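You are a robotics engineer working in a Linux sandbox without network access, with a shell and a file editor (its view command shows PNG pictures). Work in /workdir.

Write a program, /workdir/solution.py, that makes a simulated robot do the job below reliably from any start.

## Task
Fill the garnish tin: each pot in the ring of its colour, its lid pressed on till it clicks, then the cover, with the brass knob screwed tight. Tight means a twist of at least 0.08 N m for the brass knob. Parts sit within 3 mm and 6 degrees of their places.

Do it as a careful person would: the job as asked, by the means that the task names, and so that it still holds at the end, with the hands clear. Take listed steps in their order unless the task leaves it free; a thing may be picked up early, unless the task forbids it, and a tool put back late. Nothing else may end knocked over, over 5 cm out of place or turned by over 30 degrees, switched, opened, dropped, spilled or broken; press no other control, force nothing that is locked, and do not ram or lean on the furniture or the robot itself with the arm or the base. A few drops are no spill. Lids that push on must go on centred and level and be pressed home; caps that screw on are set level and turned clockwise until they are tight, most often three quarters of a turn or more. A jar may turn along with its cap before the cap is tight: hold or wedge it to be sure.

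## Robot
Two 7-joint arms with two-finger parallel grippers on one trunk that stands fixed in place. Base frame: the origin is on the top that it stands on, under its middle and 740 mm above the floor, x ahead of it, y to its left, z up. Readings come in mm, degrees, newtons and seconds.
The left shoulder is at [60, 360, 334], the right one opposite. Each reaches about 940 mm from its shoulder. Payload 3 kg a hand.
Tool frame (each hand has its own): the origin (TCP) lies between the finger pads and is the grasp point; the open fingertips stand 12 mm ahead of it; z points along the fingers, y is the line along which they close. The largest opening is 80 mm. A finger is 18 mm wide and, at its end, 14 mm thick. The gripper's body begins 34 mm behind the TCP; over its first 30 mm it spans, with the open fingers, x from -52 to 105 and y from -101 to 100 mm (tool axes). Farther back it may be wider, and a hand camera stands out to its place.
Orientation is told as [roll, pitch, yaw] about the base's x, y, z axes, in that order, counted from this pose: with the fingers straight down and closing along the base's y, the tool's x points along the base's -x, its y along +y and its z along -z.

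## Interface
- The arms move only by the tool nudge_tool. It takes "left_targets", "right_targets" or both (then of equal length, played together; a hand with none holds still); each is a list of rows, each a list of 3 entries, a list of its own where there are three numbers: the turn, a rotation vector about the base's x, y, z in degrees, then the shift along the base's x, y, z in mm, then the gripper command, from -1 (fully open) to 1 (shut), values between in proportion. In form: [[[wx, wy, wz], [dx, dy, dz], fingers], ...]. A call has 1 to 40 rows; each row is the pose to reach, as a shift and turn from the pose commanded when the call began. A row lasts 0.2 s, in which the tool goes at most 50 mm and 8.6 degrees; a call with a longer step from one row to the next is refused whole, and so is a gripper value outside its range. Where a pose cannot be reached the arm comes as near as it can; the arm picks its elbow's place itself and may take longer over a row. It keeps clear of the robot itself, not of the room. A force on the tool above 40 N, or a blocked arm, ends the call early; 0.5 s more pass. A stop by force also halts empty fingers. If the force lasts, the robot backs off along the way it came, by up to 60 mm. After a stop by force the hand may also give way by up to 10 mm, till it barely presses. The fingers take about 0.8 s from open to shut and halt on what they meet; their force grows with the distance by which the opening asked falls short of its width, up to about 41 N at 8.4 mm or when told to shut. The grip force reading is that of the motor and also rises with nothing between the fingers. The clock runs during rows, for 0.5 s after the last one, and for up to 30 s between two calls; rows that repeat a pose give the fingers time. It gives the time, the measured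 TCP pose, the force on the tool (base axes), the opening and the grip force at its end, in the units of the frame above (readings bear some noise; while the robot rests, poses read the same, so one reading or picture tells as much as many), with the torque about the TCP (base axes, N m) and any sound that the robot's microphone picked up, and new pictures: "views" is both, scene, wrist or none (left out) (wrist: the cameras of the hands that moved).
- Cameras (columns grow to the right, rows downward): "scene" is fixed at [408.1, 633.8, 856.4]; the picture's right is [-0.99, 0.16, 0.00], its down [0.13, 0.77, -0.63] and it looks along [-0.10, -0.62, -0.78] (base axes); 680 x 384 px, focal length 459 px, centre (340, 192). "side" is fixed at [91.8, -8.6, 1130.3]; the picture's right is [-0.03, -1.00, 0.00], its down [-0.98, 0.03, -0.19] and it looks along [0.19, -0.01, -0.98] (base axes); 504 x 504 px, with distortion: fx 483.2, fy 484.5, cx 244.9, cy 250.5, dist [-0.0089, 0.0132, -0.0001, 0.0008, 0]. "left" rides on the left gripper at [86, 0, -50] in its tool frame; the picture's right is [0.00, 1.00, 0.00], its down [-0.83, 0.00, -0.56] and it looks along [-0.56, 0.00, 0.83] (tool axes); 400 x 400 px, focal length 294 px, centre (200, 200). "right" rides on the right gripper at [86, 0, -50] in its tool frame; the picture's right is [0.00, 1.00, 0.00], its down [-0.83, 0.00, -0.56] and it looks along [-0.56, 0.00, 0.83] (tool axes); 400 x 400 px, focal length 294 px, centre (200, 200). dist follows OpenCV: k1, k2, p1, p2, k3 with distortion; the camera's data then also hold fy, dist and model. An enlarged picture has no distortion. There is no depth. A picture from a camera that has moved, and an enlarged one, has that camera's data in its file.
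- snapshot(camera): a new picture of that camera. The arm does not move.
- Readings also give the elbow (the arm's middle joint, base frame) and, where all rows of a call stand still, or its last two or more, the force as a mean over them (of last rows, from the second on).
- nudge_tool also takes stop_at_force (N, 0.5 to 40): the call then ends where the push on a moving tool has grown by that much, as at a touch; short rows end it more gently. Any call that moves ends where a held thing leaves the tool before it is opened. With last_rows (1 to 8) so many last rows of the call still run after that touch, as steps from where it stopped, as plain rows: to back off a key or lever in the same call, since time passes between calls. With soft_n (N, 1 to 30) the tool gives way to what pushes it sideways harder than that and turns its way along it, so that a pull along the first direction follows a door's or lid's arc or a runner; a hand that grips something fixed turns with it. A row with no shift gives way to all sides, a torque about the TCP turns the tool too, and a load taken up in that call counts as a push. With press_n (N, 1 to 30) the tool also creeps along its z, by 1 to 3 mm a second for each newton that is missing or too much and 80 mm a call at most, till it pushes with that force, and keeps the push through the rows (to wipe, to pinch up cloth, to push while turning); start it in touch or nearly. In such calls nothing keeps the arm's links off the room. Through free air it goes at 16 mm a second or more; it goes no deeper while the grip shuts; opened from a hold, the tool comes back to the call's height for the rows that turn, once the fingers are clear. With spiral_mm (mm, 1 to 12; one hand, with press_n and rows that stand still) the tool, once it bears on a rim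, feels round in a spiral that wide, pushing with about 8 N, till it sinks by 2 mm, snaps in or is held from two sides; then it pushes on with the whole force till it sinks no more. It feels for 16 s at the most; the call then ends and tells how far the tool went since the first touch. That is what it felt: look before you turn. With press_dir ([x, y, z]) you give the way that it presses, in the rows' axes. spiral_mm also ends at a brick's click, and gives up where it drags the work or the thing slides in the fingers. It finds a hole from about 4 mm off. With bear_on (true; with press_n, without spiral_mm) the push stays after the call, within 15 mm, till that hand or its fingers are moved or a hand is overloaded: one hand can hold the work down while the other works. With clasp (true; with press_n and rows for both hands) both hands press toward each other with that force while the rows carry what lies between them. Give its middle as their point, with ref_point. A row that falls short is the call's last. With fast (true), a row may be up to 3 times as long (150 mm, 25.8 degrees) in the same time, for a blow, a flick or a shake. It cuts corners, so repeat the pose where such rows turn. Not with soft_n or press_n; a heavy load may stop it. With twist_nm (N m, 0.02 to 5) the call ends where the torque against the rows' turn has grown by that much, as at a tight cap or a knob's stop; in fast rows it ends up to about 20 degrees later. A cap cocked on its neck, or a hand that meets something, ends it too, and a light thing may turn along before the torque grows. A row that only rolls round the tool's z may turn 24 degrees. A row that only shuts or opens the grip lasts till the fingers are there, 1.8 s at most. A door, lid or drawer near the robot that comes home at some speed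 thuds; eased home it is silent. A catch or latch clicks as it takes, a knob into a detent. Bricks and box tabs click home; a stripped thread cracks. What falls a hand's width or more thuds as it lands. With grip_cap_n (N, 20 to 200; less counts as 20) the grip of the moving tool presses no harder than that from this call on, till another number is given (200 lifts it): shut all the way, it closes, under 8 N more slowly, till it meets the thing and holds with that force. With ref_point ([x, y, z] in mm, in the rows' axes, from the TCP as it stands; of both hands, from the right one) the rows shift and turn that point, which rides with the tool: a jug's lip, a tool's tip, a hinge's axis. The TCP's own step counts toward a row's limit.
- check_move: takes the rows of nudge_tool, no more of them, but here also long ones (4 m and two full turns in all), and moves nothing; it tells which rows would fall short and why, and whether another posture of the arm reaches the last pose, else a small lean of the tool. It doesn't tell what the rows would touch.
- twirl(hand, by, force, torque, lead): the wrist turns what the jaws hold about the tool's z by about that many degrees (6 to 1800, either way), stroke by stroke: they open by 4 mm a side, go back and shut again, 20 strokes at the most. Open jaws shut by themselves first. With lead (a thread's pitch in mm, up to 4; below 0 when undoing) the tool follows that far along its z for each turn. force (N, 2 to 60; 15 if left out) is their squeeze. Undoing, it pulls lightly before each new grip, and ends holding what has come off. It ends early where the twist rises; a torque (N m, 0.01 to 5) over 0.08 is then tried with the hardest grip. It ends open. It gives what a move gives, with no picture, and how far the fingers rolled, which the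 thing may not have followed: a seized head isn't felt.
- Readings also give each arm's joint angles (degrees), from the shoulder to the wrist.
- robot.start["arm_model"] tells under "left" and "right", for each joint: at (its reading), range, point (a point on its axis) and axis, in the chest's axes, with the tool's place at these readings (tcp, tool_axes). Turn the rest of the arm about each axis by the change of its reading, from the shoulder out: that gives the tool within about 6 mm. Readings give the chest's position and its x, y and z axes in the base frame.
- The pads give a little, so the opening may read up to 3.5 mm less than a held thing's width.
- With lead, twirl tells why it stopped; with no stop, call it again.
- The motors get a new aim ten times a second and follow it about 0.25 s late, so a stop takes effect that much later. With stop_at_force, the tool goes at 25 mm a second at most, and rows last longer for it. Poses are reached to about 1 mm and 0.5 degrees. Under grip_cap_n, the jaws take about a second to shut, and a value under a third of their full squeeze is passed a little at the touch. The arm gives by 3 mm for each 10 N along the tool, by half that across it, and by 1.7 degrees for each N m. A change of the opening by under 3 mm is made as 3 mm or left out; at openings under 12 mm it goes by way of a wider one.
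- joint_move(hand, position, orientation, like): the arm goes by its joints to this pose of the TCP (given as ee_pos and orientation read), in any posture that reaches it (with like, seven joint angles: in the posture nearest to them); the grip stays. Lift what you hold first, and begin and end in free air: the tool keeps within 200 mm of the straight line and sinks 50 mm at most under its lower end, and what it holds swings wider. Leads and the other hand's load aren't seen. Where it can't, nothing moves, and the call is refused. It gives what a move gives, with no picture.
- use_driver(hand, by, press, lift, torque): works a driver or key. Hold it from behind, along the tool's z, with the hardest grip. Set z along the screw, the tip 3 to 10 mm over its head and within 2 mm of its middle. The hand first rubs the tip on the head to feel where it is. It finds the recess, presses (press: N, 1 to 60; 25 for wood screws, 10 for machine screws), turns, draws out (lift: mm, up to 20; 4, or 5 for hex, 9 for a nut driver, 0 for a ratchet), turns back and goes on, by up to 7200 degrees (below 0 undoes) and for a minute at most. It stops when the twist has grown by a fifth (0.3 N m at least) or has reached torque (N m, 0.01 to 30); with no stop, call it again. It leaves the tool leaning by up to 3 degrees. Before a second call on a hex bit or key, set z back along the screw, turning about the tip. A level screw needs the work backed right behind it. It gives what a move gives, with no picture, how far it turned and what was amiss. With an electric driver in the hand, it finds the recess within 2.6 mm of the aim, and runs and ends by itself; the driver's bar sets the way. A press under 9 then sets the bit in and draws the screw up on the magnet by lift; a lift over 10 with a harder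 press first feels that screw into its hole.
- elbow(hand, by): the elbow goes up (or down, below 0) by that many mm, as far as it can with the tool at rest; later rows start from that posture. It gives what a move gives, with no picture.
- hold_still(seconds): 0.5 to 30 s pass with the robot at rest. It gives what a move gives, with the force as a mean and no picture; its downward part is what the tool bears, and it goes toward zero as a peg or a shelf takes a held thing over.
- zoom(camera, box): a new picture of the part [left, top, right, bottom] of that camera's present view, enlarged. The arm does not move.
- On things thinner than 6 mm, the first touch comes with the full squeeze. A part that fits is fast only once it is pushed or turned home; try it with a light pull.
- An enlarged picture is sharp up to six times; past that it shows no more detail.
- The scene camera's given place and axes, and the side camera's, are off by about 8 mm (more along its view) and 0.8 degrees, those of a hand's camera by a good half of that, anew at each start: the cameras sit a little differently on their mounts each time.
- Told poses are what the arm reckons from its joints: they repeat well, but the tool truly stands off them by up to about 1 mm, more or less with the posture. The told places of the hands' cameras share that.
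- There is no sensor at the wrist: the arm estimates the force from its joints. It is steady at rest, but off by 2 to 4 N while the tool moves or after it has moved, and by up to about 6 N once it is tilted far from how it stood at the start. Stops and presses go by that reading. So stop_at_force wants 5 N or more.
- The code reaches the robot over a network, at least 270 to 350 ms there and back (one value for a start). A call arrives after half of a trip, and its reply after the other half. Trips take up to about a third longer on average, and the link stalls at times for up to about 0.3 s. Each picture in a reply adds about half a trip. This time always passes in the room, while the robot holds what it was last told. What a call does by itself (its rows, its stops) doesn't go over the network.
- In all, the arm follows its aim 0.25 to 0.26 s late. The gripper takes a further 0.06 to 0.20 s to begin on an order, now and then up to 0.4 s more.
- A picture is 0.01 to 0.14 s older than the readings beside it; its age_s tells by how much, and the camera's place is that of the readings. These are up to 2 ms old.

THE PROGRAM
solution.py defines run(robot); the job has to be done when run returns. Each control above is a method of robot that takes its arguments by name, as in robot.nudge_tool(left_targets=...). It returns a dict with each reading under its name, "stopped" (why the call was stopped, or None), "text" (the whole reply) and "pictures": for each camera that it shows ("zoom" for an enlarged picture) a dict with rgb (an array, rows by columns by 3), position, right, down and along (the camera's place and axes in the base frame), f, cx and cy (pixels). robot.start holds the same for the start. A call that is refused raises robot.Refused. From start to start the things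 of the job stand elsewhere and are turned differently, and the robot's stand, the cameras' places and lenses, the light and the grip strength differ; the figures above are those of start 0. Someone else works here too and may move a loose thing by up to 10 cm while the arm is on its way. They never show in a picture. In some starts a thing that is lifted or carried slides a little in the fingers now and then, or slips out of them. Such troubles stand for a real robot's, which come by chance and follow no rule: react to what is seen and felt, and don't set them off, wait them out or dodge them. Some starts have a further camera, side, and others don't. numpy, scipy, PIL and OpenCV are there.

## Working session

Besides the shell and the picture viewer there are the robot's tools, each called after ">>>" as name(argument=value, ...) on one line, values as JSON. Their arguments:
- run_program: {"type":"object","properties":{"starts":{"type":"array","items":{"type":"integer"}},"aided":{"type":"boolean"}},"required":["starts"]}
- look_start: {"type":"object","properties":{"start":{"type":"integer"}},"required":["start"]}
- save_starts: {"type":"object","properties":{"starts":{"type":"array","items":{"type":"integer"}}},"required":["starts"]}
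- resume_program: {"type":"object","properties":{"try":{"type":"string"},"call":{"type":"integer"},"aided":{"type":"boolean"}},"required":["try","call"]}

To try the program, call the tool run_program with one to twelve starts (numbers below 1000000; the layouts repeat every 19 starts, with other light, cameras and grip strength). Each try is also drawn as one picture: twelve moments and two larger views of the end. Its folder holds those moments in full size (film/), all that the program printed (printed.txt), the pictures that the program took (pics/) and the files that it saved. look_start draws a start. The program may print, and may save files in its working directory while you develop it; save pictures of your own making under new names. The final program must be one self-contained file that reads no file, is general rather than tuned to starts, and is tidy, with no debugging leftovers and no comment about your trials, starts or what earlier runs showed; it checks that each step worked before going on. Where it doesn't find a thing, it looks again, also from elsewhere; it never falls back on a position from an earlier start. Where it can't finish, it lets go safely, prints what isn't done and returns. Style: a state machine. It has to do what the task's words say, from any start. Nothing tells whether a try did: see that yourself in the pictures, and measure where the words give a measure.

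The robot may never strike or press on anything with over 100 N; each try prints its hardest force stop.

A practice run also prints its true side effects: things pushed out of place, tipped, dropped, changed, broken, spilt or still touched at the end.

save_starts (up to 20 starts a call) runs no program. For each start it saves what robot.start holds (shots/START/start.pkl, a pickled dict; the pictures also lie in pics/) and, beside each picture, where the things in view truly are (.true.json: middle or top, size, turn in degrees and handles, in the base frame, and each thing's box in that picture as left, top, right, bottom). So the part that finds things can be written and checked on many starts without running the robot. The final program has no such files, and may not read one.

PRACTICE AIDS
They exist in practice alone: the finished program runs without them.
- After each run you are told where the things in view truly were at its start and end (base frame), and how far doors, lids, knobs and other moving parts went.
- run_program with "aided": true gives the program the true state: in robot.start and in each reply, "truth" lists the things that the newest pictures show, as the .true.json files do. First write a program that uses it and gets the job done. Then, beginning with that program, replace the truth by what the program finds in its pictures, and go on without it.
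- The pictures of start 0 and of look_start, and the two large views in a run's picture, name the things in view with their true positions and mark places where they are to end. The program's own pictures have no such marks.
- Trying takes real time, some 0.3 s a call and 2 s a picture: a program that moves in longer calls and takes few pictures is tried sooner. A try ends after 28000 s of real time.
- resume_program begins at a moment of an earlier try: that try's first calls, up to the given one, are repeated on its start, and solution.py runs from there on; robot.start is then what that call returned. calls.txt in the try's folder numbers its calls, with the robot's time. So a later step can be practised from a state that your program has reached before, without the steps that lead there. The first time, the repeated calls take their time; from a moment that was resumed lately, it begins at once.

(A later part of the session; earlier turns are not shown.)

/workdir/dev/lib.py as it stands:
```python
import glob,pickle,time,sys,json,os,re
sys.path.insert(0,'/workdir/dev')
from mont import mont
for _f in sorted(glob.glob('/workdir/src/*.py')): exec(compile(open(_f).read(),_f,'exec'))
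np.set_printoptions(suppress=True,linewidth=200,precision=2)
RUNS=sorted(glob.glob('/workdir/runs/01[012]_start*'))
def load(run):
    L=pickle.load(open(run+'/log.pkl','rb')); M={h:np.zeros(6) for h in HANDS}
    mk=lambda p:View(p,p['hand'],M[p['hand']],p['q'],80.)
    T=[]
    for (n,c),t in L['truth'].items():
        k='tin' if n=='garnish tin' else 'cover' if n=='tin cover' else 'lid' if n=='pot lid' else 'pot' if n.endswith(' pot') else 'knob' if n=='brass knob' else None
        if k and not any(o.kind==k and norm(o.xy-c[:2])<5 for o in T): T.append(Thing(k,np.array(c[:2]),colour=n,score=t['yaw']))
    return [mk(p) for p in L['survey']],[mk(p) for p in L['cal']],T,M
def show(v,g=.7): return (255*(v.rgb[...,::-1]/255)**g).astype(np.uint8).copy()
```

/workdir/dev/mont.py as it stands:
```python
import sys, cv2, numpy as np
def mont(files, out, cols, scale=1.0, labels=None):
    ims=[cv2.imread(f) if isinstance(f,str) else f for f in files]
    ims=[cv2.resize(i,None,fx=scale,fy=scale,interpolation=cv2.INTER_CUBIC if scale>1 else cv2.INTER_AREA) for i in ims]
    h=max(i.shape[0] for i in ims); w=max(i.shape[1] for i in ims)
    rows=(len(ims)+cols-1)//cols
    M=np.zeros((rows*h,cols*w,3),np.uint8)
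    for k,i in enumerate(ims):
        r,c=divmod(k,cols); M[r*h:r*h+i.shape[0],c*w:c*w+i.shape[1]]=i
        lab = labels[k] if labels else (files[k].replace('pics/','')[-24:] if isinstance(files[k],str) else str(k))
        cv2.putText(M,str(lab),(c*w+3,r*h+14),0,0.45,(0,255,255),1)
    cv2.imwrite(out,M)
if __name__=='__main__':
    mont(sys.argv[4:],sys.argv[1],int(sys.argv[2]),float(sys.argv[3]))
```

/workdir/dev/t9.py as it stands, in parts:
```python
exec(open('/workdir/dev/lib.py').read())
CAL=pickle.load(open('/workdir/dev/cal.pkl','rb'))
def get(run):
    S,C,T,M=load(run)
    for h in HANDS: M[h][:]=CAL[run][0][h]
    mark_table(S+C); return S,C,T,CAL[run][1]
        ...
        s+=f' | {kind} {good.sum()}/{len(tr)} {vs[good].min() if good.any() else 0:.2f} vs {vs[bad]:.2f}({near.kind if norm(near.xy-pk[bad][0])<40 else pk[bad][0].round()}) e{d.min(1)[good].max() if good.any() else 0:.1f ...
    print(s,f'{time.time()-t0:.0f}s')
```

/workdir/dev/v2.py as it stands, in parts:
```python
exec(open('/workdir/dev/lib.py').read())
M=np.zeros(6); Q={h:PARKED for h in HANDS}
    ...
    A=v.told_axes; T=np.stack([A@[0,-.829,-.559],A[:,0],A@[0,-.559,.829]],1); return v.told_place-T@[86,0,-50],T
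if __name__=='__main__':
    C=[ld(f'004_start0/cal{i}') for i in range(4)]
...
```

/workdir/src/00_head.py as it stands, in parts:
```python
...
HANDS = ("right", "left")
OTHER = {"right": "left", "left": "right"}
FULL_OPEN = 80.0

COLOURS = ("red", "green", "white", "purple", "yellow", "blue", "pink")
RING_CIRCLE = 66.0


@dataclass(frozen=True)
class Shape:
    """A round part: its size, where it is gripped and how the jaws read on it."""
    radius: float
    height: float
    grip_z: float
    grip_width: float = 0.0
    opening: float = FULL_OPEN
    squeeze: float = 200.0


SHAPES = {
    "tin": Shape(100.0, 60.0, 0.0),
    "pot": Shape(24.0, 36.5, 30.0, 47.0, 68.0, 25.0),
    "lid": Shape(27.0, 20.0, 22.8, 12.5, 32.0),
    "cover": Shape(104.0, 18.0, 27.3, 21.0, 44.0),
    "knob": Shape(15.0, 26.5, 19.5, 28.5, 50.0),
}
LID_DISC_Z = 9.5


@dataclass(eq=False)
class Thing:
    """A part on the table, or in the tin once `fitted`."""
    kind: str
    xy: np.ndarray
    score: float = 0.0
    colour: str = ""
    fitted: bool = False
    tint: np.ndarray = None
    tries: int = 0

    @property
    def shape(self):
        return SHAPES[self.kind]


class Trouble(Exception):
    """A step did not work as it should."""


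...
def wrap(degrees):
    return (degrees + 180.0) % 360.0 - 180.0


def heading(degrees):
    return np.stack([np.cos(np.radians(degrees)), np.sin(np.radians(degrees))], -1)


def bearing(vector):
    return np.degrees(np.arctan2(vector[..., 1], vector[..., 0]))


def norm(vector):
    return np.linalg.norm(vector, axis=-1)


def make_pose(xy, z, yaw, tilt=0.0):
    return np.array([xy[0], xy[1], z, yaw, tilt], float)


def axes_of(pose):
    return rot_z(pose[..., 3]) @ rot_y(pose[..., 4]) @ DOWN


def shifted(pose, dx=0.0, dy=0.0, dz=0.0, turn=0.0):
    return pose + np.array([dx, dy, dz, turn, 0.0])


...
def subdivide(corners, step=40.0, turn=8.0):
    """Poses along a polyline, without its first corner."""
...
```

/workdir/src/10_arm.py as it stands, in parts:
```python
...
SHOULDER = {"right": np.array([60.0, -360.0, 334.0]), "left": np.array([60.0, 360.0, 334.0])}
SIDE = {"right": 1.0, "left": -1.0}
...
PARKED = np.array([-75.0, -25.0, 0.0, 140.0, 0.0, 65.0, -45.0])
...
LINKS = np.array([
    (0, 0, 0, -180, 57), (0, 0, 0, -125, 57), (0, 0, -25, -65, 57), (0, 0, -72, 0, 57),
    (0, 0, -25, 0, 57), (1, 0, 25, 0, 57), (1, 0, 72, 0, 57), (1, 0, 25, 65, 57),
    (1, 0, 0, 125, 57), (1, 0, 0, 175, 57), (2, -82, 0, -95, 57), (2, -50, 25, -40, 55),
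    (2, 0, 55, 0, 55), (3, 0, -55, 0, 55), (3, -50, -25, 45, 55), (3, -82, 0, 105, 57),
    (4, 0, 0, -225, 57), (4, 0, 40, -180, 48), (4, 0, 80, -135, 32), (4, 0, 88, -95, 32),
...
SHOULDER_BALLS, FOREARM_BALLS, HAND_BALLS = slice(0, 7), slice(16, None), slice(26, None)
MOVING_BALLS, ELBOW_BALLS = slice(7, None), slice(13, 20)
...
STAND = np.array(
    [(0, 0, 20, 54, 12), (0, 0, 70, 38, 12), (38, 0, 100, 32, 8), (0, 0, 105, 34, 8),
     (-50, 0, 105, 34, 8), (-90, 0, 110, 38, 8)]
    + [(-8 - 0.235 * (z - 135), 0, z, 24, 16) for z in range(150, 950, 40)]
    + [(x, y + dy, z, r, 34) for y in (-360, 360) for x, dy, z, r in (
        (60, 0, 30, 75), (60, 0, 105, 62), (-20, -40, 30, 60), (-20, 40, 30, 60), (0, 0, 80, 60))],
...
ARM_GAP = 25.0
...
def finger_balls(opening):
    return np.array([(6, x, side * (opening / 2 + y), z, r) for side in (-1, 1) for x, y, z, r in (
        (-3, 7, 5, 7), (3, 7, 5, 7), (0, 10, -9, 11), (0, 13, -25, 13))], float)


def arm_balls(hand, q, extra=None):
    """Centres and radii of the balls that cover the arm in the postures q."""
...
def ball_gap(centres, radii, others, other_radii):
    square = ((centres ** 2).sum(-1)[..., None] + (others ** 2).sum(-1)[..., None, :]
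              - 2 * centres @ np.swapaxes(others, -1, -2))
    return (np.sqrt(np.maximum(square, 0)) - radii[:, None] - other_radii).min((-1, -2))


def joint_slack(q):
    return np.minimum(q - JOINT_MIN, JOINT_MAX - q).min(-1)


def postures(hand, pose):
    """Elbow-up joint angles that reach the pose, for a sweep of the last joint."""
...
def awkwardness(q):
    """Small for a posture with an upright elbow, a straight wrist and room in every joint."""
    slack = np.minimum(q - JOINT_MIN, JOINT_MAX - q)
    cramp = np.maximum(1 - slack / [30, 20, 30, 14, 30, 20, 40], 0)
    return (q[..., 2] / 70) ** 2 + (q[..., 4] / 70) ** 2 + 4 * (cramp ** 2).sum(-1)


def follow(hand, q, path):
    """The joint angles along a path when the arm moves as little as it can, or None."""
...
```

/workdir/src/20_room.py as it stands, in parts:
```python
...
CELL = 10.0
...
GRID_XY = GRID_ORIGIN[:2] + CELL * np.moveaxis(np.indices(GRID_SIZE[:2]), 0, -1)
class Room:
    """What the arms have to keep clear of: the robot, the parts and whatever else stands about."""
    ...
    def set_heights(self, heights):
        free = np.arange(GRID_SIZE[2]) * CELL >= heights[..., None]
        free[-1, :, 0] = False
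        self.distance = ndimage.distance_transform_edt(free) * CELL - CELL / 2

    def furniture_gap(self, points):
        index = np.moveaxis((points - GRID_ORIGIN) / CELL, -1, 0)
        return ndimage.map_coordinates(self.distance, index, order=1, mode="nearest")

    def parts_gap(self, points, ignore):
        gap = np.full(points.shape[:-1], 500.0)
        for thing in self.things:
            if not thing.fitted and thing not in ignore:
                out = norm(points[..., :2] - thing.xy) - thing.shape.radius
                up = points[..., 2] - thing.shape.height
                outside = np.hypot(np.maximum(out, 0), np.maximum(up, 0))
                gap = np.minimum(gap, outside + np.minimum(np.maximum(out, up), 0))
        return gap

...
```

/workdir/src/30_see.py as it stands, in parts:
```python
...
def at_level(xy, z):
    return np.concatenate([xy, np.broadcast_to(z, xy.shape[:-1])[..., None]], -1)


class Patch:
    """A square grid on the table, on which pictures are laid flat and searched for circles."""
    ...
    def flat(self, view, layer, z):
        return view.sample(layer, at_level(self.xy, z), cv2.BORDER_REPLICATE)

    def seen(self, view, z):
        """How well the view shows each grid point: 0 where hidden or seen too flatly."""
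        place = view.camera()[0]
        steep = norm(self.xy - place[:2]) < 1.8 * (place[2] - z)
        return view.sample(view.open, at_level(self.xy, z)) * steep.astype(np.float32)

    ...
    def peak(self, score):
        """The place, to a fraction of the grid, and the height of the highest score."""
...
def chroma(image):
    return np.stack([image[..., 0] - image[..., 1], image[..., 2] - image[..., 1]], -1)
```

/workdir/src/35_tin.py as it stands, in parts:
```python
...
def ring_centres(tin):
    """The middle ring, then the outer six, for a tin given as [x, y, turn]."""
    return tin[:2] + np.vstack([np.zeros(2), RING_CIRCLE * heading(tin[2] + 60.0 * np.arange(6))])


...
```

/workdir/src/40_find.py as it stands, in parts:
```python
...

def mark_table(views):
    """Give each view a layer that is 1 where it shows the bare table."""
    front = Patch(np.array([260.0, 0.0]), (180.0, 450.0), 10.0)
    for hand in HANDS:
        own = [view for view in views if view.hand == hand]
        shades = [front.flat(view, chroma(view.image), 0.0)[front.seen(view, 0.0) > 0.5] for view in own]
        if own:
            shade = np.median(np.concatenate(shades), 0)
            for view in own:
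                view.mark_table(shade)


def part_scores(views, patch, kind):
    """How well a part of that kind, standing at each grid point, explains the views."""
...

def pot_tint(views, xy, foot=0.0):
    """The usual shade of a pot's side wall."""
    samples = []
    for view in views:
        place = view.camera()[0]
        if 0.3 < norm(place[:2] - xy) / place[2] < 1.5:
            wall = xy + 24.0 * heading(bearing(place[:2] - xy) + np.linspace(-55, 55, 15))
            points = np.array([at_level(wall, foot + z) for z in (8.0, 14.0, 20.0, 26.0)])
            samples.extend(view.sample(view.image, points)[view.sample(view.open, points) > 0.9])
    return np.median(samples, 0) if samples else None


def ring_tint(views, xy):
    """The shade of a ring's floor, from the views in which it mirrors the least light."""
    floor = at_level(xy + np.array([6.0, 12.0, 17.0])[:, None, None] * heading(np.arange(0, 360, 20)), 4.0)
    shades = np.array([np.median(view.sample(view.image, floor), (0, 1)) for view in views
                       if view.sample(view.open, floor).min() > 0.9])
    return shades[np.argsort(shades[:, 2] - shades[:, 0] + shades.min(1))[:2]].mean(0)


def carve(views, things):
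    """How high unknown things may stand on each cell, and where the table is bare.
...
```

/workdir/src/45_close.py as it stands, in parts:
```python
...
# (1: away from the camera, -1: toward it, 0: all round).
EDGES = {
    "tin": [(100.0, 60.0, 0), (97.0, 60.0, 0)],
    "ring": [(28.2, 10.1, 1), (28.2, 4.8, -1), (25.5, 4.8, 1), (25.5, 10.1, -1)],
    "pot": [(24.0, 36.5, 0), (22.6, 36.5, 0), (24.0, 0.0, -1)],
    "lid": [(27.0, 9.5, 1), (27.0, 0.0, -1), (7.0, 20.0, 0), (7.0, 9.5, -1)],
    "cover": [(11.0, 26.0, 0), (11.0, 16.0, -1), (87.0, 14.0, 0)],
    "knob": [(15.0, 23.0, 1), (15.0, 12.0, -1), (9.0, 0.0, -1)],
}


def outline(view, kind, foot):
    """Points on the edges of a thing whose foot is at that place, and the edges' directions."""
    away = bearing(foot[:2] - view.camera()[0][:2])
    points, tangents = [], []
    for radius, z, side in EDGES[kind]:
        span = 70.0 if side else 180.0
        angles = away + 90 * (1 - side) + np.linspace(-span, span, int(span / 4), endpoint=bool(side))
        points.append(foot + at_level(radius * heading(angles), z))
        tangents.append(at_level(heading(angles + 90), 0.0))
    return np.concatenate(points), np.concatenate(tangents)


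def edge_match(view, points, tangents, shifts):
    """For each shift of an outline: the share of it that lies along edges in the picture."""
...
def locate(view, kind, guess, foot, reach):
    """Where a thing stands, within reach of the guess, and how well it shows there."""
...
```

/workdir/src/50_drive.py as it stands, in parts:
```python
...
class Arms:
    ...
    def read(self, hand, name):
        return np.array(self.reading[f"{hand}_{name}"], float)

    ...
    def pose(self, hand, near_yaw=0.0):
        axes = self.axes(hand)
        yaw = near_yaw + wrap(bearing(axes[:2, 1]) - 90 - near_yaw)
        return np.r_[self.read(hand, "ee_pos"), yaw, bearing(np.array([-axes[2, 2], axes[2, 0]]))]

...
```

```bash
cd /workdir && python3 - <<'E'
s=open('src/45_close.py').read()
a=s.index('EDGES = {'); b=s.index('def outline')
s=s[:a]+'''EDGES = {
    "tin": [(100.0, 60.0, 0), (96.8, 60.0, 0)],
    "ring": [(28.2, 10.0, 1), (28.3, 5.0, -1), (24.7, 8.0, 1), (24.7, 9.3, -1)],
    "pot": [(24.3, 36.6, 0), (22.5, 36.5, 0), (23.7, 2.0, -1)],
    "lid": [(27.0, 9.5, 1), (27.2, 7.0, -1), (7.0, 20.0, 0), (5.7, 10.5, -1)],
    "cover": [(11.1, 24.3, 0), (10.6, 13.0, -1), (88.8, 13.0, 0), (104.3, 13.5, 0)],
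    "knob": [(15.0, 23.0, 1), (15.0, 12.0, -1), (15.0, 23.0, -1)],
}


'''+s[b:]
s+='''

def locate_tin(view, tin, shown, reach):
    """The tin as [x, y, turn] and how well it shows; `shown` is the top thing at each ring."""
    centre, score = locate(view, "tin", tin[:2], 0.0, reach)
    turns = tin[2] + np.arange(-20.0, 20.1, 0.5)
    places = np.array([ring_centres(np.r_[centre, turn]) for turn in turns])
    fit = 0.0
    for ring in range(1, 7):
        nominal = places[len(turns) // 2, ring]
        edges = outline(view, shown[ring], np.r_[nominal, SEAT[shown[ring]]])
        fit = fit + edge_match(view, *edges, at_level(places[:, ring] - nominal, 0.0))
    return np.r_[centre, turns[fit.argmax()]], score


def locate_load(view, kind, pose):
    """How far a held part's foot is from where it should hang under the upright hand."""
    edges = outline(view, kind, pose[:3] - [0, 0, SHAPES[kind].grip_z])
    patch = Patch(np.zeros(2), 9.0, 0.3)
    plane = np.array([np.r_[heading(pose[3]), 0.0], [0.0, 0.0, 1.0]])
    scores = edge_match(view, *edges, patch.xy.reshape(-1, 2) @ plane)
    return patch.peak(scores.reshape(patch.xy.shape[:2]))
'''
open('src/45_close.py','w').write(s)

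s=open('src/00_head.py').read()
a=s.index('@dataclass(frozen=True)'); b=s.index('class Trouble')
s=s[:a]+'''@dataclass(frozen=True)
class Shape:
    """A round thing: its size, the height and width of its grip, and what the jaws do there."""
    radius: float
    height: float
    grip_z: float = 0.0
    grip_width: float = 0.0
    opening: float = 0.0
    release: float = 0.0
    squeeze: float = 200.0


SHAPES = {
    "tin": Shape(100.0, 60.0),
    "closed tin": Shape(104.0, 66.0),
    "pot": Shape(24.0, 36.5, 30.0, 47.0, 64.0, 54.0, 25.0),
    "lid": Shape(27.0, 20.0, 22.8, 12.5, 30.0, 21.0),
    "cover": Shape(104.0, 25.0, 27.3, 21.0, 42.0, 34.0),
    "knob": Shape(15.0, 26.5, 19.5, 28.5, 46.0, 39.0),
}
# The height of each thing's foot when it is in place.
SEAT = {"ring": 0.0, "pot": 4.0, "lid": 34.0, "cover": 50.0, "knob": 76.0}


@dataclass(eq=False)
class Thing:
    """Something of the job that stands on the table."""
    kind: str
    xy: np.ndarray
    colour: str = ""
    tries: int = 0

    @property
    def shape(self):
        return SHAPES[self.kind]


'''+s[b:]
open('src/00_head.py','w').write(s)

s=open('src/20_room.py').read()
a=s.index('    def parts_gap'); 
s=s[:a]+'''    def parts_gap(self, points, ignore=()):
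        gap = np.full(points.shape[:-1], 500.0)
        for thing in self.things:
            if thing not in ignore:
                out = norm(points[..., :2] - thing.xy) - thing.shape.radius
                up = points[..., 2] - thing.shape.height
                outside = np.hypot(np.maximum(out, 0), np.maximum(up, 0))
                gap = np.minimum(gap, outside + np.minimum(np.maximum(out, up), 0))
        return gap

    def gaps(self, hand, q, idle, extra, ignore=()):
        """For each posture: the spare gap to the robot itself, and the gap to all else.

        The extra balls are the fingers and their load; they may touch the things to ignore."""
        centres, radii = arm_balls(hand, q, extra)
        others, other_radii = arm_balls(OTHER[hand], idle, finger_balls(FULL_OPEN))

        def part(balls):
            return centres[:, balls], radii[balls]

        links, link_radii = part(slice(MOVING_BALLS.start, len(LINKS)))
        tips, tip_radii = part(slice(len(LINKS), None))
        to_robot = np.minimum.reduce([
            ball_gap(*part(MOVING_BALLS), others, other_radii) - ARM_GAP,
            ball_gap(*part(FOREARM_BALLS), *part(SHOULDER_BALLS)) - ARM_GAP,
            ball_gap(*part(HAND_BALLS), *part(ELBOW_BALLS)) - ARM_GAP,
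            ball_gap(links, link_radii, STAND[:, :3], STAND[:, 3] + STAND[:, 4]),
            ball_gap(tips, tip_radii, STAND[:, :3], STAND[:, 3] + STAND[:, 4]) + 8])
        of_links = np.minimum.reduce([self.furniture_gap(links), self.parts_gap(links), links[..., 2]])
        of_tips = np.minimum(self.furniture_gap(tips), self.parts_gap(tips, ignore))
        return to_robot, np.minimum((of_links - link_radii).min(1), (of_tips - tip_radii).min(1))
'''
open('src/20_room.py','w').write(s)

s=open('dev/lib.py').read()
s=s.replace("T.append(Thing(k,np.array(c[:2]),colour=n,score=t['yaw']))","T.append(Thing(k,np.array(c[:2]),colour=n)); T[-1].score=t['yaw']")
open('dev/lib.py','w').write(s)
E
cat > dev/t11.py <<'E'
__name__='x'; exec(open('/workdir/dev/t9.py').read())
N=['candied fruit pot','pistachio pot','coconut pot','raisin pot','cashew pot','almond pot','rose petal pot']
A=[];SH=[]
for run in RUNS:
    S,C,T,tin=get(run)
    front = Patch(np.array([260.0, 0.0]), (180.0, 450.0), 10.0)
    for h in HANDS:
        own=[v for v in S if v.hand==h]
        sh=np.median(np.concatenate([front.flat(v,v.image,0.)[front.seen(v,0.)>.5] for v in own]),0); SH.append(np.r_[chroma(sh),sh[1]])
        a=[pot_tint(own,[t for t in T if t.colour==n][0].xy) for n in N]
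        A.append([np.full(3,np.nan) if x is None else np.r_[chroma(x-sh),(x-sh).mean()] for x in a])
A=np.array(A);SH=np.array(SH); print(SH.mean(0),SH.std(0),SH.min(0),SH.max(0))
for k in range(7): print(COLOURS[k],np.nanmean(A[:,k],0),np.nanstd(A[:,k],0),np.nanmin(A[:,k],0),np.nanmax(A[:,k],0),np.isnan(A[:,k,0]).sum())
E
python3 dev/t11.py
```

```text
[-0.35 -0.19  4.66] [0.05 0.06 0.17] [-0.44 -0.31  4.37] [-0.22 -0.1   5.  ]
red [ 1.25  0.14 -0.57] [0.35 0.08 0.39] [ 0.16 -0.01 -1.24] [1.63 0.28 0.87] 6
green [-0.52 -0.48 -0.73] [0.18 0.16 0.21] [-0.75 -0.65 -1.12] [-0.14 -0.12 -0.32] 12
white [0.18 0.24 0.13] [0.03 0.04 0.28] [ 0.09  0.14 -0.34] [0.24 0.32 0.92] 3
purple [ 0.47  0.95 -0.78] [0.1  0.18 0.24] [ 0.22  0.41 -1.37] [ 0.68  1.29 -0.33] 9
yellow [ 0.39 -0.89 -0.31] [0.05 0.26 0.2 ] [ 0.27 -1.37 -0.76] [ 0.46 -0.16  0.04] 12
blue [-0.15  0.85 -0.61] [0.19 0.17 0.38] [-0.39  0.2  -1.46] [0.24 1.05 0.67] 12
pink [0.71 0.49 0.02] [0.1  0.07 0.22] [ 0.39  0.24 -0.52] [0.88 0.61 0.58] 8
```

```bash
cd /workdir && python3 - <<'E'
s=open('src/00_head.py').read()
s=s.replace('''COLOURS = ("red", "green", "white", "purple", "yellow", "blue", "pink")
''','''# The colours of pots and rings, as the logarithms of red over green and of blue over green.
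COLOURS = {"red": (1.02, 0.0), "green": (-0.87, -0.64), "white": (-0.13, 0.03), "purple": (0.07, 0.7),
           "yellow": (0.1, -1.08), "blue": (-0.6, 0.7), "pink": (0.43, 0.29)}
''')
open('src/00_head.py','w').write(s)
s=open('src/40_find.py').read()
s=s.replace('''def pot_tint(views, xy, foot=0.0):''','''def find_parts(views, tin, wanted):
    """The loose parts that the views show; `wanted` tells how many of each kind there should be."""
    patch = Patch(TABLE_MIDDLE, TABLE_HALF, 2.0)
    taken = [(SHOULDER[hand][:2], 72.0) for hand in HANDS] + [(np.zeros(2), 42.0), (tin.xy, 100.0)]
    found = []
    for kind, least in LEAST_SCORE.items():
        score, radius = part_scores(views, patch, kind) if wanted[kind] else None, SHAPES[kind].radius
        for _ in range(wanted[kind]):
            for xy, size in taken:
                score[norm(patch.xy - xy) < size + radius - 5] = 0.0
            xy, best = patch.peak(score)
            if best > least:
                found.append(Thing(kind, xy))
                taken.append((xy, radius))
    return found


def name_colours(tints, names):
    """The colours, each used once, that best fit the tints."""
    misfit = norm(chroma(np.array(tints))[:, None] - [COLOURS[name] for name in names]) ** 2
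    return [names[column] for column in linear_sum_assignment(misfit)[1]]


def pot_tint(views, xy):''')
s=s.replace("at_level(wall, foot + z)","at_level(wall, z)")
s=s.replace('''def mark_table(views):''','''TABLE_MIDDLE, TABLE_HALF = np.array([330.0, 0.0]), (440.0, 790.0)
LEAST_SCORE = {"cover": 0.5, "pot": 0.42, "knob": 0.4, "lid": 0.28}


def mark_table(views):''')
s=s.replace("return np.median(samples, 0) if samples else None","return np.median(samples, 0) if samples else np.zeros(3)")
open('src/40_find.py','w').write(s)
E
cat > src/55_plan.py <<'E'

# ---------------------------------------------------------------------------- planning

HOVER_Z = 110.0
TILTS = ((0,), (12, -12), (24, -24), (34, -34), (44,))


@dataclass
class Plan:
    """How a thing is fetched: the posture at the hover, the way down to it and the way on."""
    thing: Thing
    hand: str
    posture: np.ndarray
    descent: list
    route: list

    @property
    def upright(self):
        return self.descent[-1][4] == 0


def grip_pose(kind, xy, yaw, tilt):
    """The pose that grips a part on the table; leaning fingers stay as high as upright ones."""
    cos, sin = heading(abs(tilt))
    return make_pose(xy, SHAPES[kind].grip_z + 9 * sin - 12 * (1 - cos), yaw, tilt)


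def load_balls(kind, tilt):
    """Balls that cover the shut fingers and the lower edge of the part that they hold."""
    shape, grip = SHAPES[kind], grip_pose(kind, np.zeros(2), 0.0, tilt)
    angles = np.linspace(0, 360, int(shape.radius / 4) + 3, endpoint=False)
    edge = (at_level((shape.radius - 7) * heading(angles), 7.0) - grip[:3]) @ axes_of(grip)
    return np.vstack([finger_balls(shape.grip_width), [(6, *ball, 8) for ball in edge]])


class Planner:
    """Finds grips and ways for one arm while the other is parked."""

    def __init__(self, room):
        self.room = room
        self.slack = 0.0

    def passable(self, hand, q, corners, extra, ignore, margin):
        """The posture at the end of a path that the arm can follow without touching, or None."""
        trace = follow(hand, q, subdivide(corners, 25.0, 10.0))
        if trace is None:
            return None
        to_robot, to_room = self.room.gaps(hand, np.vstack([q, trace]), PARKED, extra, ignore)
        margin = np.minimum(margin, to_room[0] - 1 + 2.0 * np.arange(len(to_room)))
        return trace[-1] if (to_robot >= -self.slack).all() and (to_room >= margin).all() else None

    def grips(self, thing, tilts, favourite):
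        """Ways to grip a thing, the best first, as (hand, pose, posture)."""
        found = []
        for hand, tilt, yaw in itertools.product(HANDS, tilts, range(0, 360, 15)):
            pose = grip_pose(thing.kind, thing.xy, yaw, tilt)
            q = postures(hand, pose)
            q = q[np.argsort(awkwardness(q))[:24]]
            if len(q):
                to_robot, to_room = self.room.gaps(hand, q, PARKED, finger_balls(thing.shape.opening), [thing])
                cost = (awkwardness(q) + np.maximum(1 - to_robot / 25, 0) ** 2
                        + 2 * np.maximum(1 - to_room / 25, 0) ** 2 + 0.3 * (hand != favourite)
                        + (norm(thing.xy - SHOULDER[hand][:2]) / 750) ** 4)
                cost[(to_robot < -self.slack) | (to_room < 4)] = np.inf
                if cost.min() < np.inf:
                    found.append((cost.min(), hand, pose, q[cost.argmin()]))
        return [entry[1:] for entry in sorted(found, key=lambda entry: entry[0])]

    def ascent(self, thing, hand, grip, q):
        """The way up from a grip to a hover, clear both empty and loaded, and the posture there."""
        above = shifted(grip, dz=thing.shape.height + 24 - thing.shape.grip_z)
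        outward = bearing(thing.xy - SHOULDER[hand][:2])
        for offset, way in ((0, 0), (30, outward), (30, grip[3] + 180), (55, outward)):
            corners = [grip, above, make_pose(thing.xy + offset * heading(way), HOVER_Z, *grip[3:])]
            ends = [self.passable(hand, q, corners, extra, [thing], 3.0)
                    for extra in (finger_balls(thing.shape.opening), load_balls(thing.kind, grip[4]))]
            if all(end is not None for end in ends):
                return corners, ends[0]
        return None, None

    def route(self, thing, hand, q, start, goals):
        """A way from the start to one of the goals, each a pose and how far the hand then sinks.

        It runs straight or in an arc round the arm's foot, and ends with the lowered pose."""
        base, load = SHOULDER[hand][:2], load_balls(thing.kind, start[4])
        first = bearing(start[:2] - base)

        def wrist_turn(goal):
            return abs(goal[3] - start[3] - bearing(goal[:2] - base) + first)

        turned = [(shifted(goal, turn=wrap(goal[3] - start[3]) + start[3] - goal[3] + extra), sink)
                  for goal, sink in goals for extra in (-360, 0, 360)]
        turned.sort(key=lambda entry: wrist_turn(entry[0]) + 0.5 * norm(entry[0][:2] - start[:2]))
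        for radius, lateness, (goal, sink) in itertools.product((0, 340, 440), (1, 3), turned[:6]):
            last = bearing(goal[:2] - base)
            angles = np.linspace(first, last, 2 + int(abs(last - first) / 25))
            xy = np.linspace(start[:2], goal[:2], 5)
            if radius:
                xy = np.vstack([start[:2], base + radius * heading(angles[:-1]), goal[:2]])
            share = np.cumsum(norm(np.diff(xy, axis=0)) + 1e-6)
            share /= share[-1]
            corners = [make_pose(place, start[2] + (goal[2] - start[2]) * min(1, 2 * part),
                                 start[3] + (goal[3] - start[3]) * part ** lateness, start[4])
                       for place, part in zip(xy[1:], share)]
            end = self.passable(hand, q, [start, *corners], load, [thing], 10.0)
            lowered = shifted(goal, dz=-sink)
            if end is not None:
                inside = [other for other in self.room.things if norm(other.xy - goal[:2]) < 80 and other.kind in TINS]
                end = self.passable(hand, end, [goal, lowered], load, [thing, *inside], 3.0)
            if end is not None and joint_slack(end) > 8:
                return [*corners, lowered]
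        return None

    def free_spots(self, thing, hand, pose):
        """Goals over bare places near the pose where a thing can be put down and gripped afresh."""
        radius = thing.shape.radius
        points = at_level(GRID_XY, 15.0)
        clear = np.minimum(self.room.parts_gap(points, [thing]), self.room.furniture_gap(points) - 20) - radius
        reach = {arm: norm(GRID_XY - SHOULDER[arm][:2]) for arm in HANDS}
        good = ((ndimage.distance_transform_edt(self.room.bare) * CELL > radius + 15) & (clear > 25)
                & (np.minimum(*reach.values()) > 270) & (reach[hand] < 680) & (norm(GRID_XY) > radius + 170))
        cost = norm(GRID_XY - pose[:2]) - 4 * np.minimum(clear, 80)
        spots = []
        for xy in GRID_XY[good][np.argsort(cost[good])]:
            if len(spots) < 3 and all(norm(xy - spot) > 70 for spot in spots):
                spots.append(xy)
        sink = HOVER_Z - grip_pose(thing.kind, pose[:2], 0.0, pose[4])[2]
        return [[(make_pose(xy, HOVER_Z, yaw, pose[4]), sink) for yaw in range(0, 360, 45)] for xy in spots]

    def route_aside(self, thing, hand, q, start):
        routes = (self.route(thing, hand, q, start, goals) for goals in self.free_spots(thing, hand, start))
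        return next(filter(None, routes), None)

    def fetch(self, thing, tilts, goals, favourite, skip=0):
        """A plan to take a thing to one of the goals; with leaning fingers, to a free spot instead."""
        for hand, grip, q in self.grips(thing, tilts, favourite)[skip:skip + 10]:
            corners, posture = self.ascent(thing, hand, grip, q)
            if corners is None:
                continue
            if grip[4] == 0:
                route = self.route(thing, hand, posture, corners[-1], goals)
            else:
                route = self.route_aside(thing, hand, posture, corners[-1])
            if route:
                return Plan(thing, hand, posture, corners[::-1], route)
        return None
E
python3 - <<'E'
s=open('/workdir/src/00_head.py').read()
s=s.replace('''# The height of each thing's foot''','''TINS = ("tin", "closed tin")
# The height of each thing's foot''')
open('/workdir/src/00_head.py','w').write(s)
E
cat > dev/t13.py <<'E'
__name__='x'; exec(open('/workdir/dev/t9.py').read())
W={}
for run in RUNS:
    S,C,T,tin=get(run); tt=Thing('tin',tin[:2]); F=find_parts(S,tt,dict(cover=1,pot=7,knob=1,lid=7))
    pots=[t for t in F if t.kind=='pot']
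    for p,c in zip(pots,name_colours([pot_tint(S,p.xy) for p in pots],list(COLOURS))): p.colour=c
    rings=name_colours([ring_tint(C,c) for c in ring_centres(tin)],list(COLOURS))
    N=dict(zip(['candied fruit pot','pistachio pot','coconut pot','raisin pot','cashew pot','almond pot','rose petal pot'],COLOURS))
    err=[min(norm(t.xy-f.xy) for f in F if f.kind==t.kind and (t.kind!='pot' or f.colour==N[t.colour])) for t in T if t.kind!='tin']
    print(run[-7:],len(F),round(max(err),1),rings,flush=True)
    H,b=carve(S+C,F+[tt]); W[run[-7:]]=(tin,[(f.kind,f.xy,f.colour) for f in F],rings,H,b)
pickle.dump(W,open('dev/worlds.pkl','wb'))
E
time python3 dev/t13.py
```

```text
start13 16 3.1 ['red', 'purple', 'yellow', 'blue', 'pink', 'green', 'white']
start19 16 7.1 ['red', 'purple', 'yellow', 'blue', 'pink', 'green', 'white']
start20 16 1.5 ['red', 'purple', 'yellow', 'blue', 'pink', 'green', 'white']
start21 16 1.5 ['red', 'purple', 'yellow', 'blue', 'pink', 'green', 'white']
start22 16 2.1 ['red', 'purple', 'yellow', 'blue', 'pink', 'green', 'white']
start23 16 3.2 ['red', 'purple', 'yellow', 'blue', 'pink', 'green', 'white']
start24 16 3.8 ['red', 'purple', 'yellow', 'blue', 'pink', 'green', 'white']
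start25 16 3.1 ['red', 'purple', 'yellow', 'blue', 'pink', 'green', 'white']
start26 16 3.3 ['red', 'purple', 'yellow', 'blue', 'pink', 'green', 'white']
start27 16 4.4 ['red', 'yellow', 'blue', 'pink', 'green', 'white', 'purple']
start28 16 4.2 ['red', 'purple', 'yellow', 'blue', 'pink', 'green', 'white']
start29 16 2.4 ['red', 'purple', 'yellow', 'blue', 'pink', 'green', 'white']
start30 16 2.8 ['red', 'purple', 'yellow', 'blue', 'pink', 'green', 'white']
start31 16 2.3 ['red', 'purple', 'yellow', 'blue', 'pink', 'green', 'white']
start33 16 2.9 ['red', 'purple', 'yellow', 'blue', 'pink', 'green', 'white']
start34 16 4.8 ['red', 'purple', 'yellow', 'blue', 'pink', 'green', 'white']
start35 16 4.9 ['red', 'purple', 'yellow', 'blue', 'pink', 'green', 'white']
start36 16 1.5 ['red', 'purple', 'yellow', 'blue', 'pink', 'green', 'white']
start37 16 2.4 ['red', 'purple', 'yellow', 'blue', 'pink', 'green', 'white']
real	3m42.358s
user	3m48.770s
sys	0m2.654s
```

```bash
cd /workdir && cat >> src/55_plan.py <<'E'

    def choose(self, wishes, favourite):
        """A plan for the first of the wishes, each a thing and its goals, that is easiest to meet."""
        for self.slack, tilts in itertools.product((0.0, 12.0), TILTS):
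            for thing, goals in wishes:
                plan = self.fetch(thing, tilts, goals, favourite)
                if plan:
                    return plan
        return None


def goals_for(kind, tin, ring):
    """Poses over a ring from which a part can be lowered into place with room for the fingers."""
    turns = range(0, 360, 30)
    if kind == "pot":
        turns = (0, 180) if ring else range(0, 360, 60)
    elif kind == "lid" and ring:
        turns = (0, 30, 150, 180, 210, 330)
    z = LOOK_Z[kind]
    sink = z - SEAT[kind] - SHAPES[kind].grip_z
    return [(make_pose(ring_centres(tin)[ring], z, tin[2] + 60 * (ring - 1) + turn), sink) for turn in turns]
E
sed -i 's/^HOVER_Z = 110.0/HOVER_Z = 110.0\nLOOK_Z = {"pot": 110.0, "lid": 110.0, "cover": 150.0, "knob": 135.0}/' src/55_plan.py
cat > dev/t14.py <<'E'
exec(open('/workdir/dev/lib.py').read())
W=pickle.load(open('/workdir/dev/worlds.pkl','rb'))
def sim(name,tin,F,rings,H,b):
    room=Room(); room.set_heights(H); room.bare=b; tt=Thing('tin',tin[:2]); room.things=[tt]+[Thing(*f) for f in F]; P=Planner(room); hand='right'; out=name+':'; t0=time.time(); nl=0
    for kind in ('pot','lid','cover','knob'):
        while True:
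            L=[t for t in room.things if t.kind==kind]
            if not L: break
            ring=lambda t: rings.index(t.colour) if kind=='pot' else nl if kind=='lid' else 0
            L.sort(key=lambda t:(kind=='pot' and ring(t)>0, SIDE[hand]*t.xy[1]))
            if kind=='pot' and ring(L[0])==0: p=P.choose([(L[0],goals_for(kind,tin,0))],hand)
            else: p=None
            p=p or P.choose([(t,goals_for(kind,tin,ring(t))) for t in L],hand)
            if p is None: out+=f' FAIL {kind} '+' '.join(f'{t.xy.round()}r{ring(t)}' for t in L); [room.things.remove(t) for t in L]; break
            hand=p.hand
            if p.upright:
                out+=' '+hand[0]+('*' if P.slack else ''); room.things.remove(p.thing); nl+=kind=='lid'
            else: out+=f" [{kind} {p.thing.xy.round()} {hand[0]} t{p.descent[-1][4]:.0f}{'*' if P.slack else ''}]"; p.thing.xy=p.route[-1][:2]
        if kind=='cover': tt.kind='closed tin'
    print(out,f'{time.time()-t0:.0f}s',flush=True)
if __name__=='__main__':
    for name,w in W.items():
        if len(sys.argv)<2 or name[5:] in sys.argv[1:]: sim(name,*w)
E
time timeout 570 python3 dev/t14.py
```

```text
real	9m30.007s
user	9m30.056s
sys	0m0.066s
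```

```bash
cd /workdir && ls src dev && pgrep -af t14; sed -i 's/            hand=p.hand$/            hand=p.hand\n            if os.environ.get("V"): print(kind,p.thing.xy,p.thing.colour,p.hand,p.descent[-1],p.route[-1],P.slack,round(time.time()-t0,1),flush=True)/' dev/t14.py && V=1 timeout 100 python3 dev/t14.py 13 | head -30
```

```text
dev:
base.py
body.py
cal.pkl
collect1.py
e_left0.npy
e_right0.npy
kin.py
lib.py
mont.py
o5.pkl
old
t1.py
t10.py
t11.py
t12.py
t13.py
t14.py
t2.py
t3.py
t4.py
t5.py
t6.py
t7.py
t8.py
t9.py
v1.py
v2.py
v3.py
v4.py
vis0.py
worlds.pkl

src:
00_head.py
10_arm.py
20_room.py
30_see.py
35_tin.py
40_find.py
45_close.py
50_drive.py
55_plan.py
pot [ 585.66 -336.  ] red right [ 585.66 -336.     30.    285.      0.  ] [365.3   54.16  34.   329.97   0.  ] 0.0 0.1
pot [ 348.73 -357.24] blue left [ 348.73 -357.24   30.      0.      0.  ] [308.16  87.2   34.   -30.03   0.  ] 0.0 0.3
pot [197.45 -91.98] green left [197.45 -91.98  30.   120.     0.  ] [365.26 -11.84  34.   269.97   0.  ] 0.0 0.4
pot [369.6  -95.87] white right [369.6  -95.87  30.    60.     0.  ] [422.44  21.13  34.   149.97   0.  ] 0.0 0.6
pot [ 635.22 -195.87] purple right [ 635.22 -195.87   30.     60.      0.  ] [422.48  87.13  34.    29.97   0.  ] 0.0 0.9
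pot [ 365.06 -176.84] yellow right [ 365.06 -176.84   30.    330.      0.  ] [365.34 120.16  34.   449.97   0.  ] 0.0 1.0
pot [ 457.38 -122.09] pink right [ 457.38 -122.09   30.    165.      0.  ] [308.12  21.2   34.   209.97   0.  ] 0.0 1.2
lid [ 213.8  -186.09]  left [ 213.8  -186.09   22.8     0.      0.  ] [365.3   54.16  56.8   29.97   0.  ] 0.0 1.7
lid [235.49 222.97]  right [235.49 222.97  22.8    0.     0.  ] [422.48  87.13  56.8   -0.03   0.  ] 0.0 1.9
lid [185.65  91.62]  right [185.65  91.62  22.8    0.     0.  ] [365.34 120.16  56.8  -60.03   0.  ] 0.0 2.6
lid [ 236.58 -308.07]  left [ 236.58 -308.07   24.41  165.    -12.  ] [ 310.   -250.     24.41  180.    -12.  ] 0.0 3.4
lid [ 310. -250.]  left [ 310.  -250.    22.8    0.     0. ] [308.16  87.2   56.8   -0.03   0.  ] 0.0 3.8
lid [211.29 330.54]  right [211.29 330.54  24.41 135.   -12.  ] [170.   110.    24.41 135.   -12.  ] 0.0 4.3
lid [170. 110.]  right [170.  110.   22.8  15.    0. ] [308.12  21.2   56.8   -0.03   0.  ] 0.0 4.6
lid [ 71.49 -77.84]  left [ 71.49 -77.84  24.41 150.   -12.  ] [ 170.   -100.     24.41  180.    -12.  ] 0.0 5.0
lid [ 170. -100.]  left [ 170.  -100.    22.8    0.     0. ] [365.26 -11.84  56.8   59.97   0.  ] 0.0 5.2
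lid [ 68.9  210.23]  right [ 68.9  210.23  24.41 120.   -12.  ] [170.   110.    24.41 135.   -12.  ] 0.0 5.4
lid [170. 110.]  right [170.  110.   22.8  15.    0. ] [422.44  21.13  56.8  -30.03   0.  ] 0.0 5.5
cover [390.02 358.74]  left [390.02 358.74  28.91   0.    12.  ] [380.   320.    28.91   0.    12.  ] 0.0 5.9
cover [380. 320.]  left [380.   320.    28.91   0.    12.  ] [380.   320.    28.91   0.    12.  ] 0.0 6.2
cover [380. 320.]  left [380.   320.    28.91   0.    12.  ] [380.   320.    28.91   0.    12.  ] 0.0 6.6
cover [380. 320.]  left [380.   320.    28.91   0.    12.  ] [380.   320.    28.91   0.    12.  ] 0.0 7.2
cover [380. 320.]  left [380.   320.    28.91   0.    12.  ] [380.   320.    28.91   0.    12.  ] 0.0 7.5
cover [380. 320.]  left [380.   320.    28.91   0.    12.  ] [380.   320.    28.91   0.    12.  ] 0.0 7.9
cover [380. 320.]  left [380.   320.    28.91   0.    12.  ] [380.   320.    28.91   0.    12.  ] 0.0 8.2
cover [380. 320.]  left [380.   320.    28.91   0.    12.  ] [380.   320.    28.91   0.    12.  ] 0.0 8.5
cover [380. 320.]  left [380.   320.    28.91   0.    12.  ] [380.   320.    28.91   0.    12.  ] 0.0 8.9
cover [380. 320.]  left [380.   320.    28.91   0.    12.  ] [380.   320.    28.91   0.    12.  ] 0.0 9.2
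cover [380. 320.]  left [380.   320.    28.91   0.    12.  ] [380.   320.    28.91   0.    12.  ] 0.0 9.6
cover [380. 320.]  left [380.   320.    28.91   0.    12.  ] [380.   320.    28.91   0.    12.  ] 0.0 9.9Traceback (most recent call last):
  File "/workdir/dev/t14.py", line 24, in <module>
    if len(sys.argv)<2 or name[5:] in sys.argv[1:]: sim(name,*w)
                                                    ~~~^^^^^^^^^
  File "/workdir/dev/t14.py", line 16, in sim
    if os.environ.get("V"): print(kind,p.thing.xy,p.thing.colour,p.hand,p.descent[-1],p.route[-1],P.slack,round(time.time()-t0,1),flush=True)
                            ~~~~~^^^^^^^^^^^^^^^^^^^^^^^^^^^^^^^^^^^^^^^^^^^^^^^^^^^^^^^^^^^^^^^^^^^^^^^^^^^^^^^^^^^^^^^^^^^^^^^^^^^^^^^^^^^^
BrokenPipeError: [Errno 32] Broken pipe
Exception ignored on flushing sys.stdout:
BrokenPipeError: [Errno 32] Broken pipe
```

```bash
cd /workdir && cat > dev/t15.py <<'E'
__name__='x'; exec(open('/workdir/dev/t14.py').read())
tin,F,rings,H,b=W['start13']
room=Room(); room.set_heights(H); room.bare=b; tt=Thing('tin',tin[:2]); room.things=[tt]+[Thing(*f) for f in F]; P=Planner(room)
t=[t for t in room.things if t.colour=='blue'][0]
for h,g,q in P.grips(t,(0,),'right')[:8]: print(h,g[3],q,awkwardness(q).round(2),room.gaps(h,q[None],PARKED,finger_balls(64),[t]),P.ascent(t,h,g,q)[0] is not None)
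c=[t for t in room.things if t.kind=='cover'][0]; room.things=[tt,c]
print(tin)
for x in range(440,640,20): print(x,room.furniture_gap(np.array([[x,tin[1],z] for z in (20,60,100,140,200,260.)])))
for h,g,q in P.grips(c,(0,),'left')[:4]:
    co,q=P.ascent(c,h,g,q); print(h,g[3],co is not None)
    if co:
        goal=make_pose(tin[:2],150,g[3]); tr=follow(h,q,subdivide([co[-1],goal,shifted(goal,dz=-73)],25,10)); print(np.array(room.gaps(h,tr,PARKED,load_balls('cover',0),[c])).round())
E
python3 dev/t15.py
```

```text
left 0.0 [66.83 66.03  2.09 58.59 -2.32 55.42 69.  ] 0.0 (array([77.08]), array([24.81])) True
left 150.0 [  66.83   66.03    2.09   58.59   -2.32   55.42 -141.  ] 0.0 (array([87.39]), array([24.81])) True
left 180.0 [  66.83   66.03    2.09   58.59   -2.32   55.42 -111.  ] 0.0 (array([87.39]), array([24.81])) True
left 195.0 [ 66.83  66.03   2.09  58.59  -2.32  55.42 -96.  ] 0.0 (array([87.39]), array([24.81])) True
left 210.0 [ 66.83  66.03   2.09  58.59  -2.32  55.42 -81.  ] 0.0 (array([87.39]), array([24.81])) True
left 225.0 [ 66.83  66.03   2.09  58.59  -2.32  55.42 -66.  ] 0.0 (array([87.39]), array([24.81])) True
left 240.0 [ 66.83  66.03   2.09  58.59  -2.32  55.42 -51.  ] 0.0 (array([87.39]), array([24.81])) True
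left 255.0 [ 66.83  66.03   2.09  58.59  -2.32  55.42 -36.  ] 0.0 (array([85.2]), array([24.81])) True
[365.3   54.16  29.97]
440 [115.   117.91 125.   125.   126.69 135.  ]
460 [ 95.    98.47 105.   105.   106.99 115.  ]
480 [75.   79.3  85.   85.   87.42 95.  ]
500 [55.   60.61 65.   65.   68.09 75.  ]
520 [35.   42.56 45.   45.   49.23 55.  ]
540 [15.   25.   25.   25.   31.62 35.  ]
560 [-5.  5.  5.  5. 15. 15.]
580 [-5. -5. -5. -5. -5. -5.]
600 [-5. -5. -5. -5. -5. -5.]
620 [-5. -5. -5. -5. -5. -5.]
left 45.0 False
left 165.0 False
left 180.0 False
left 195.0 False
```

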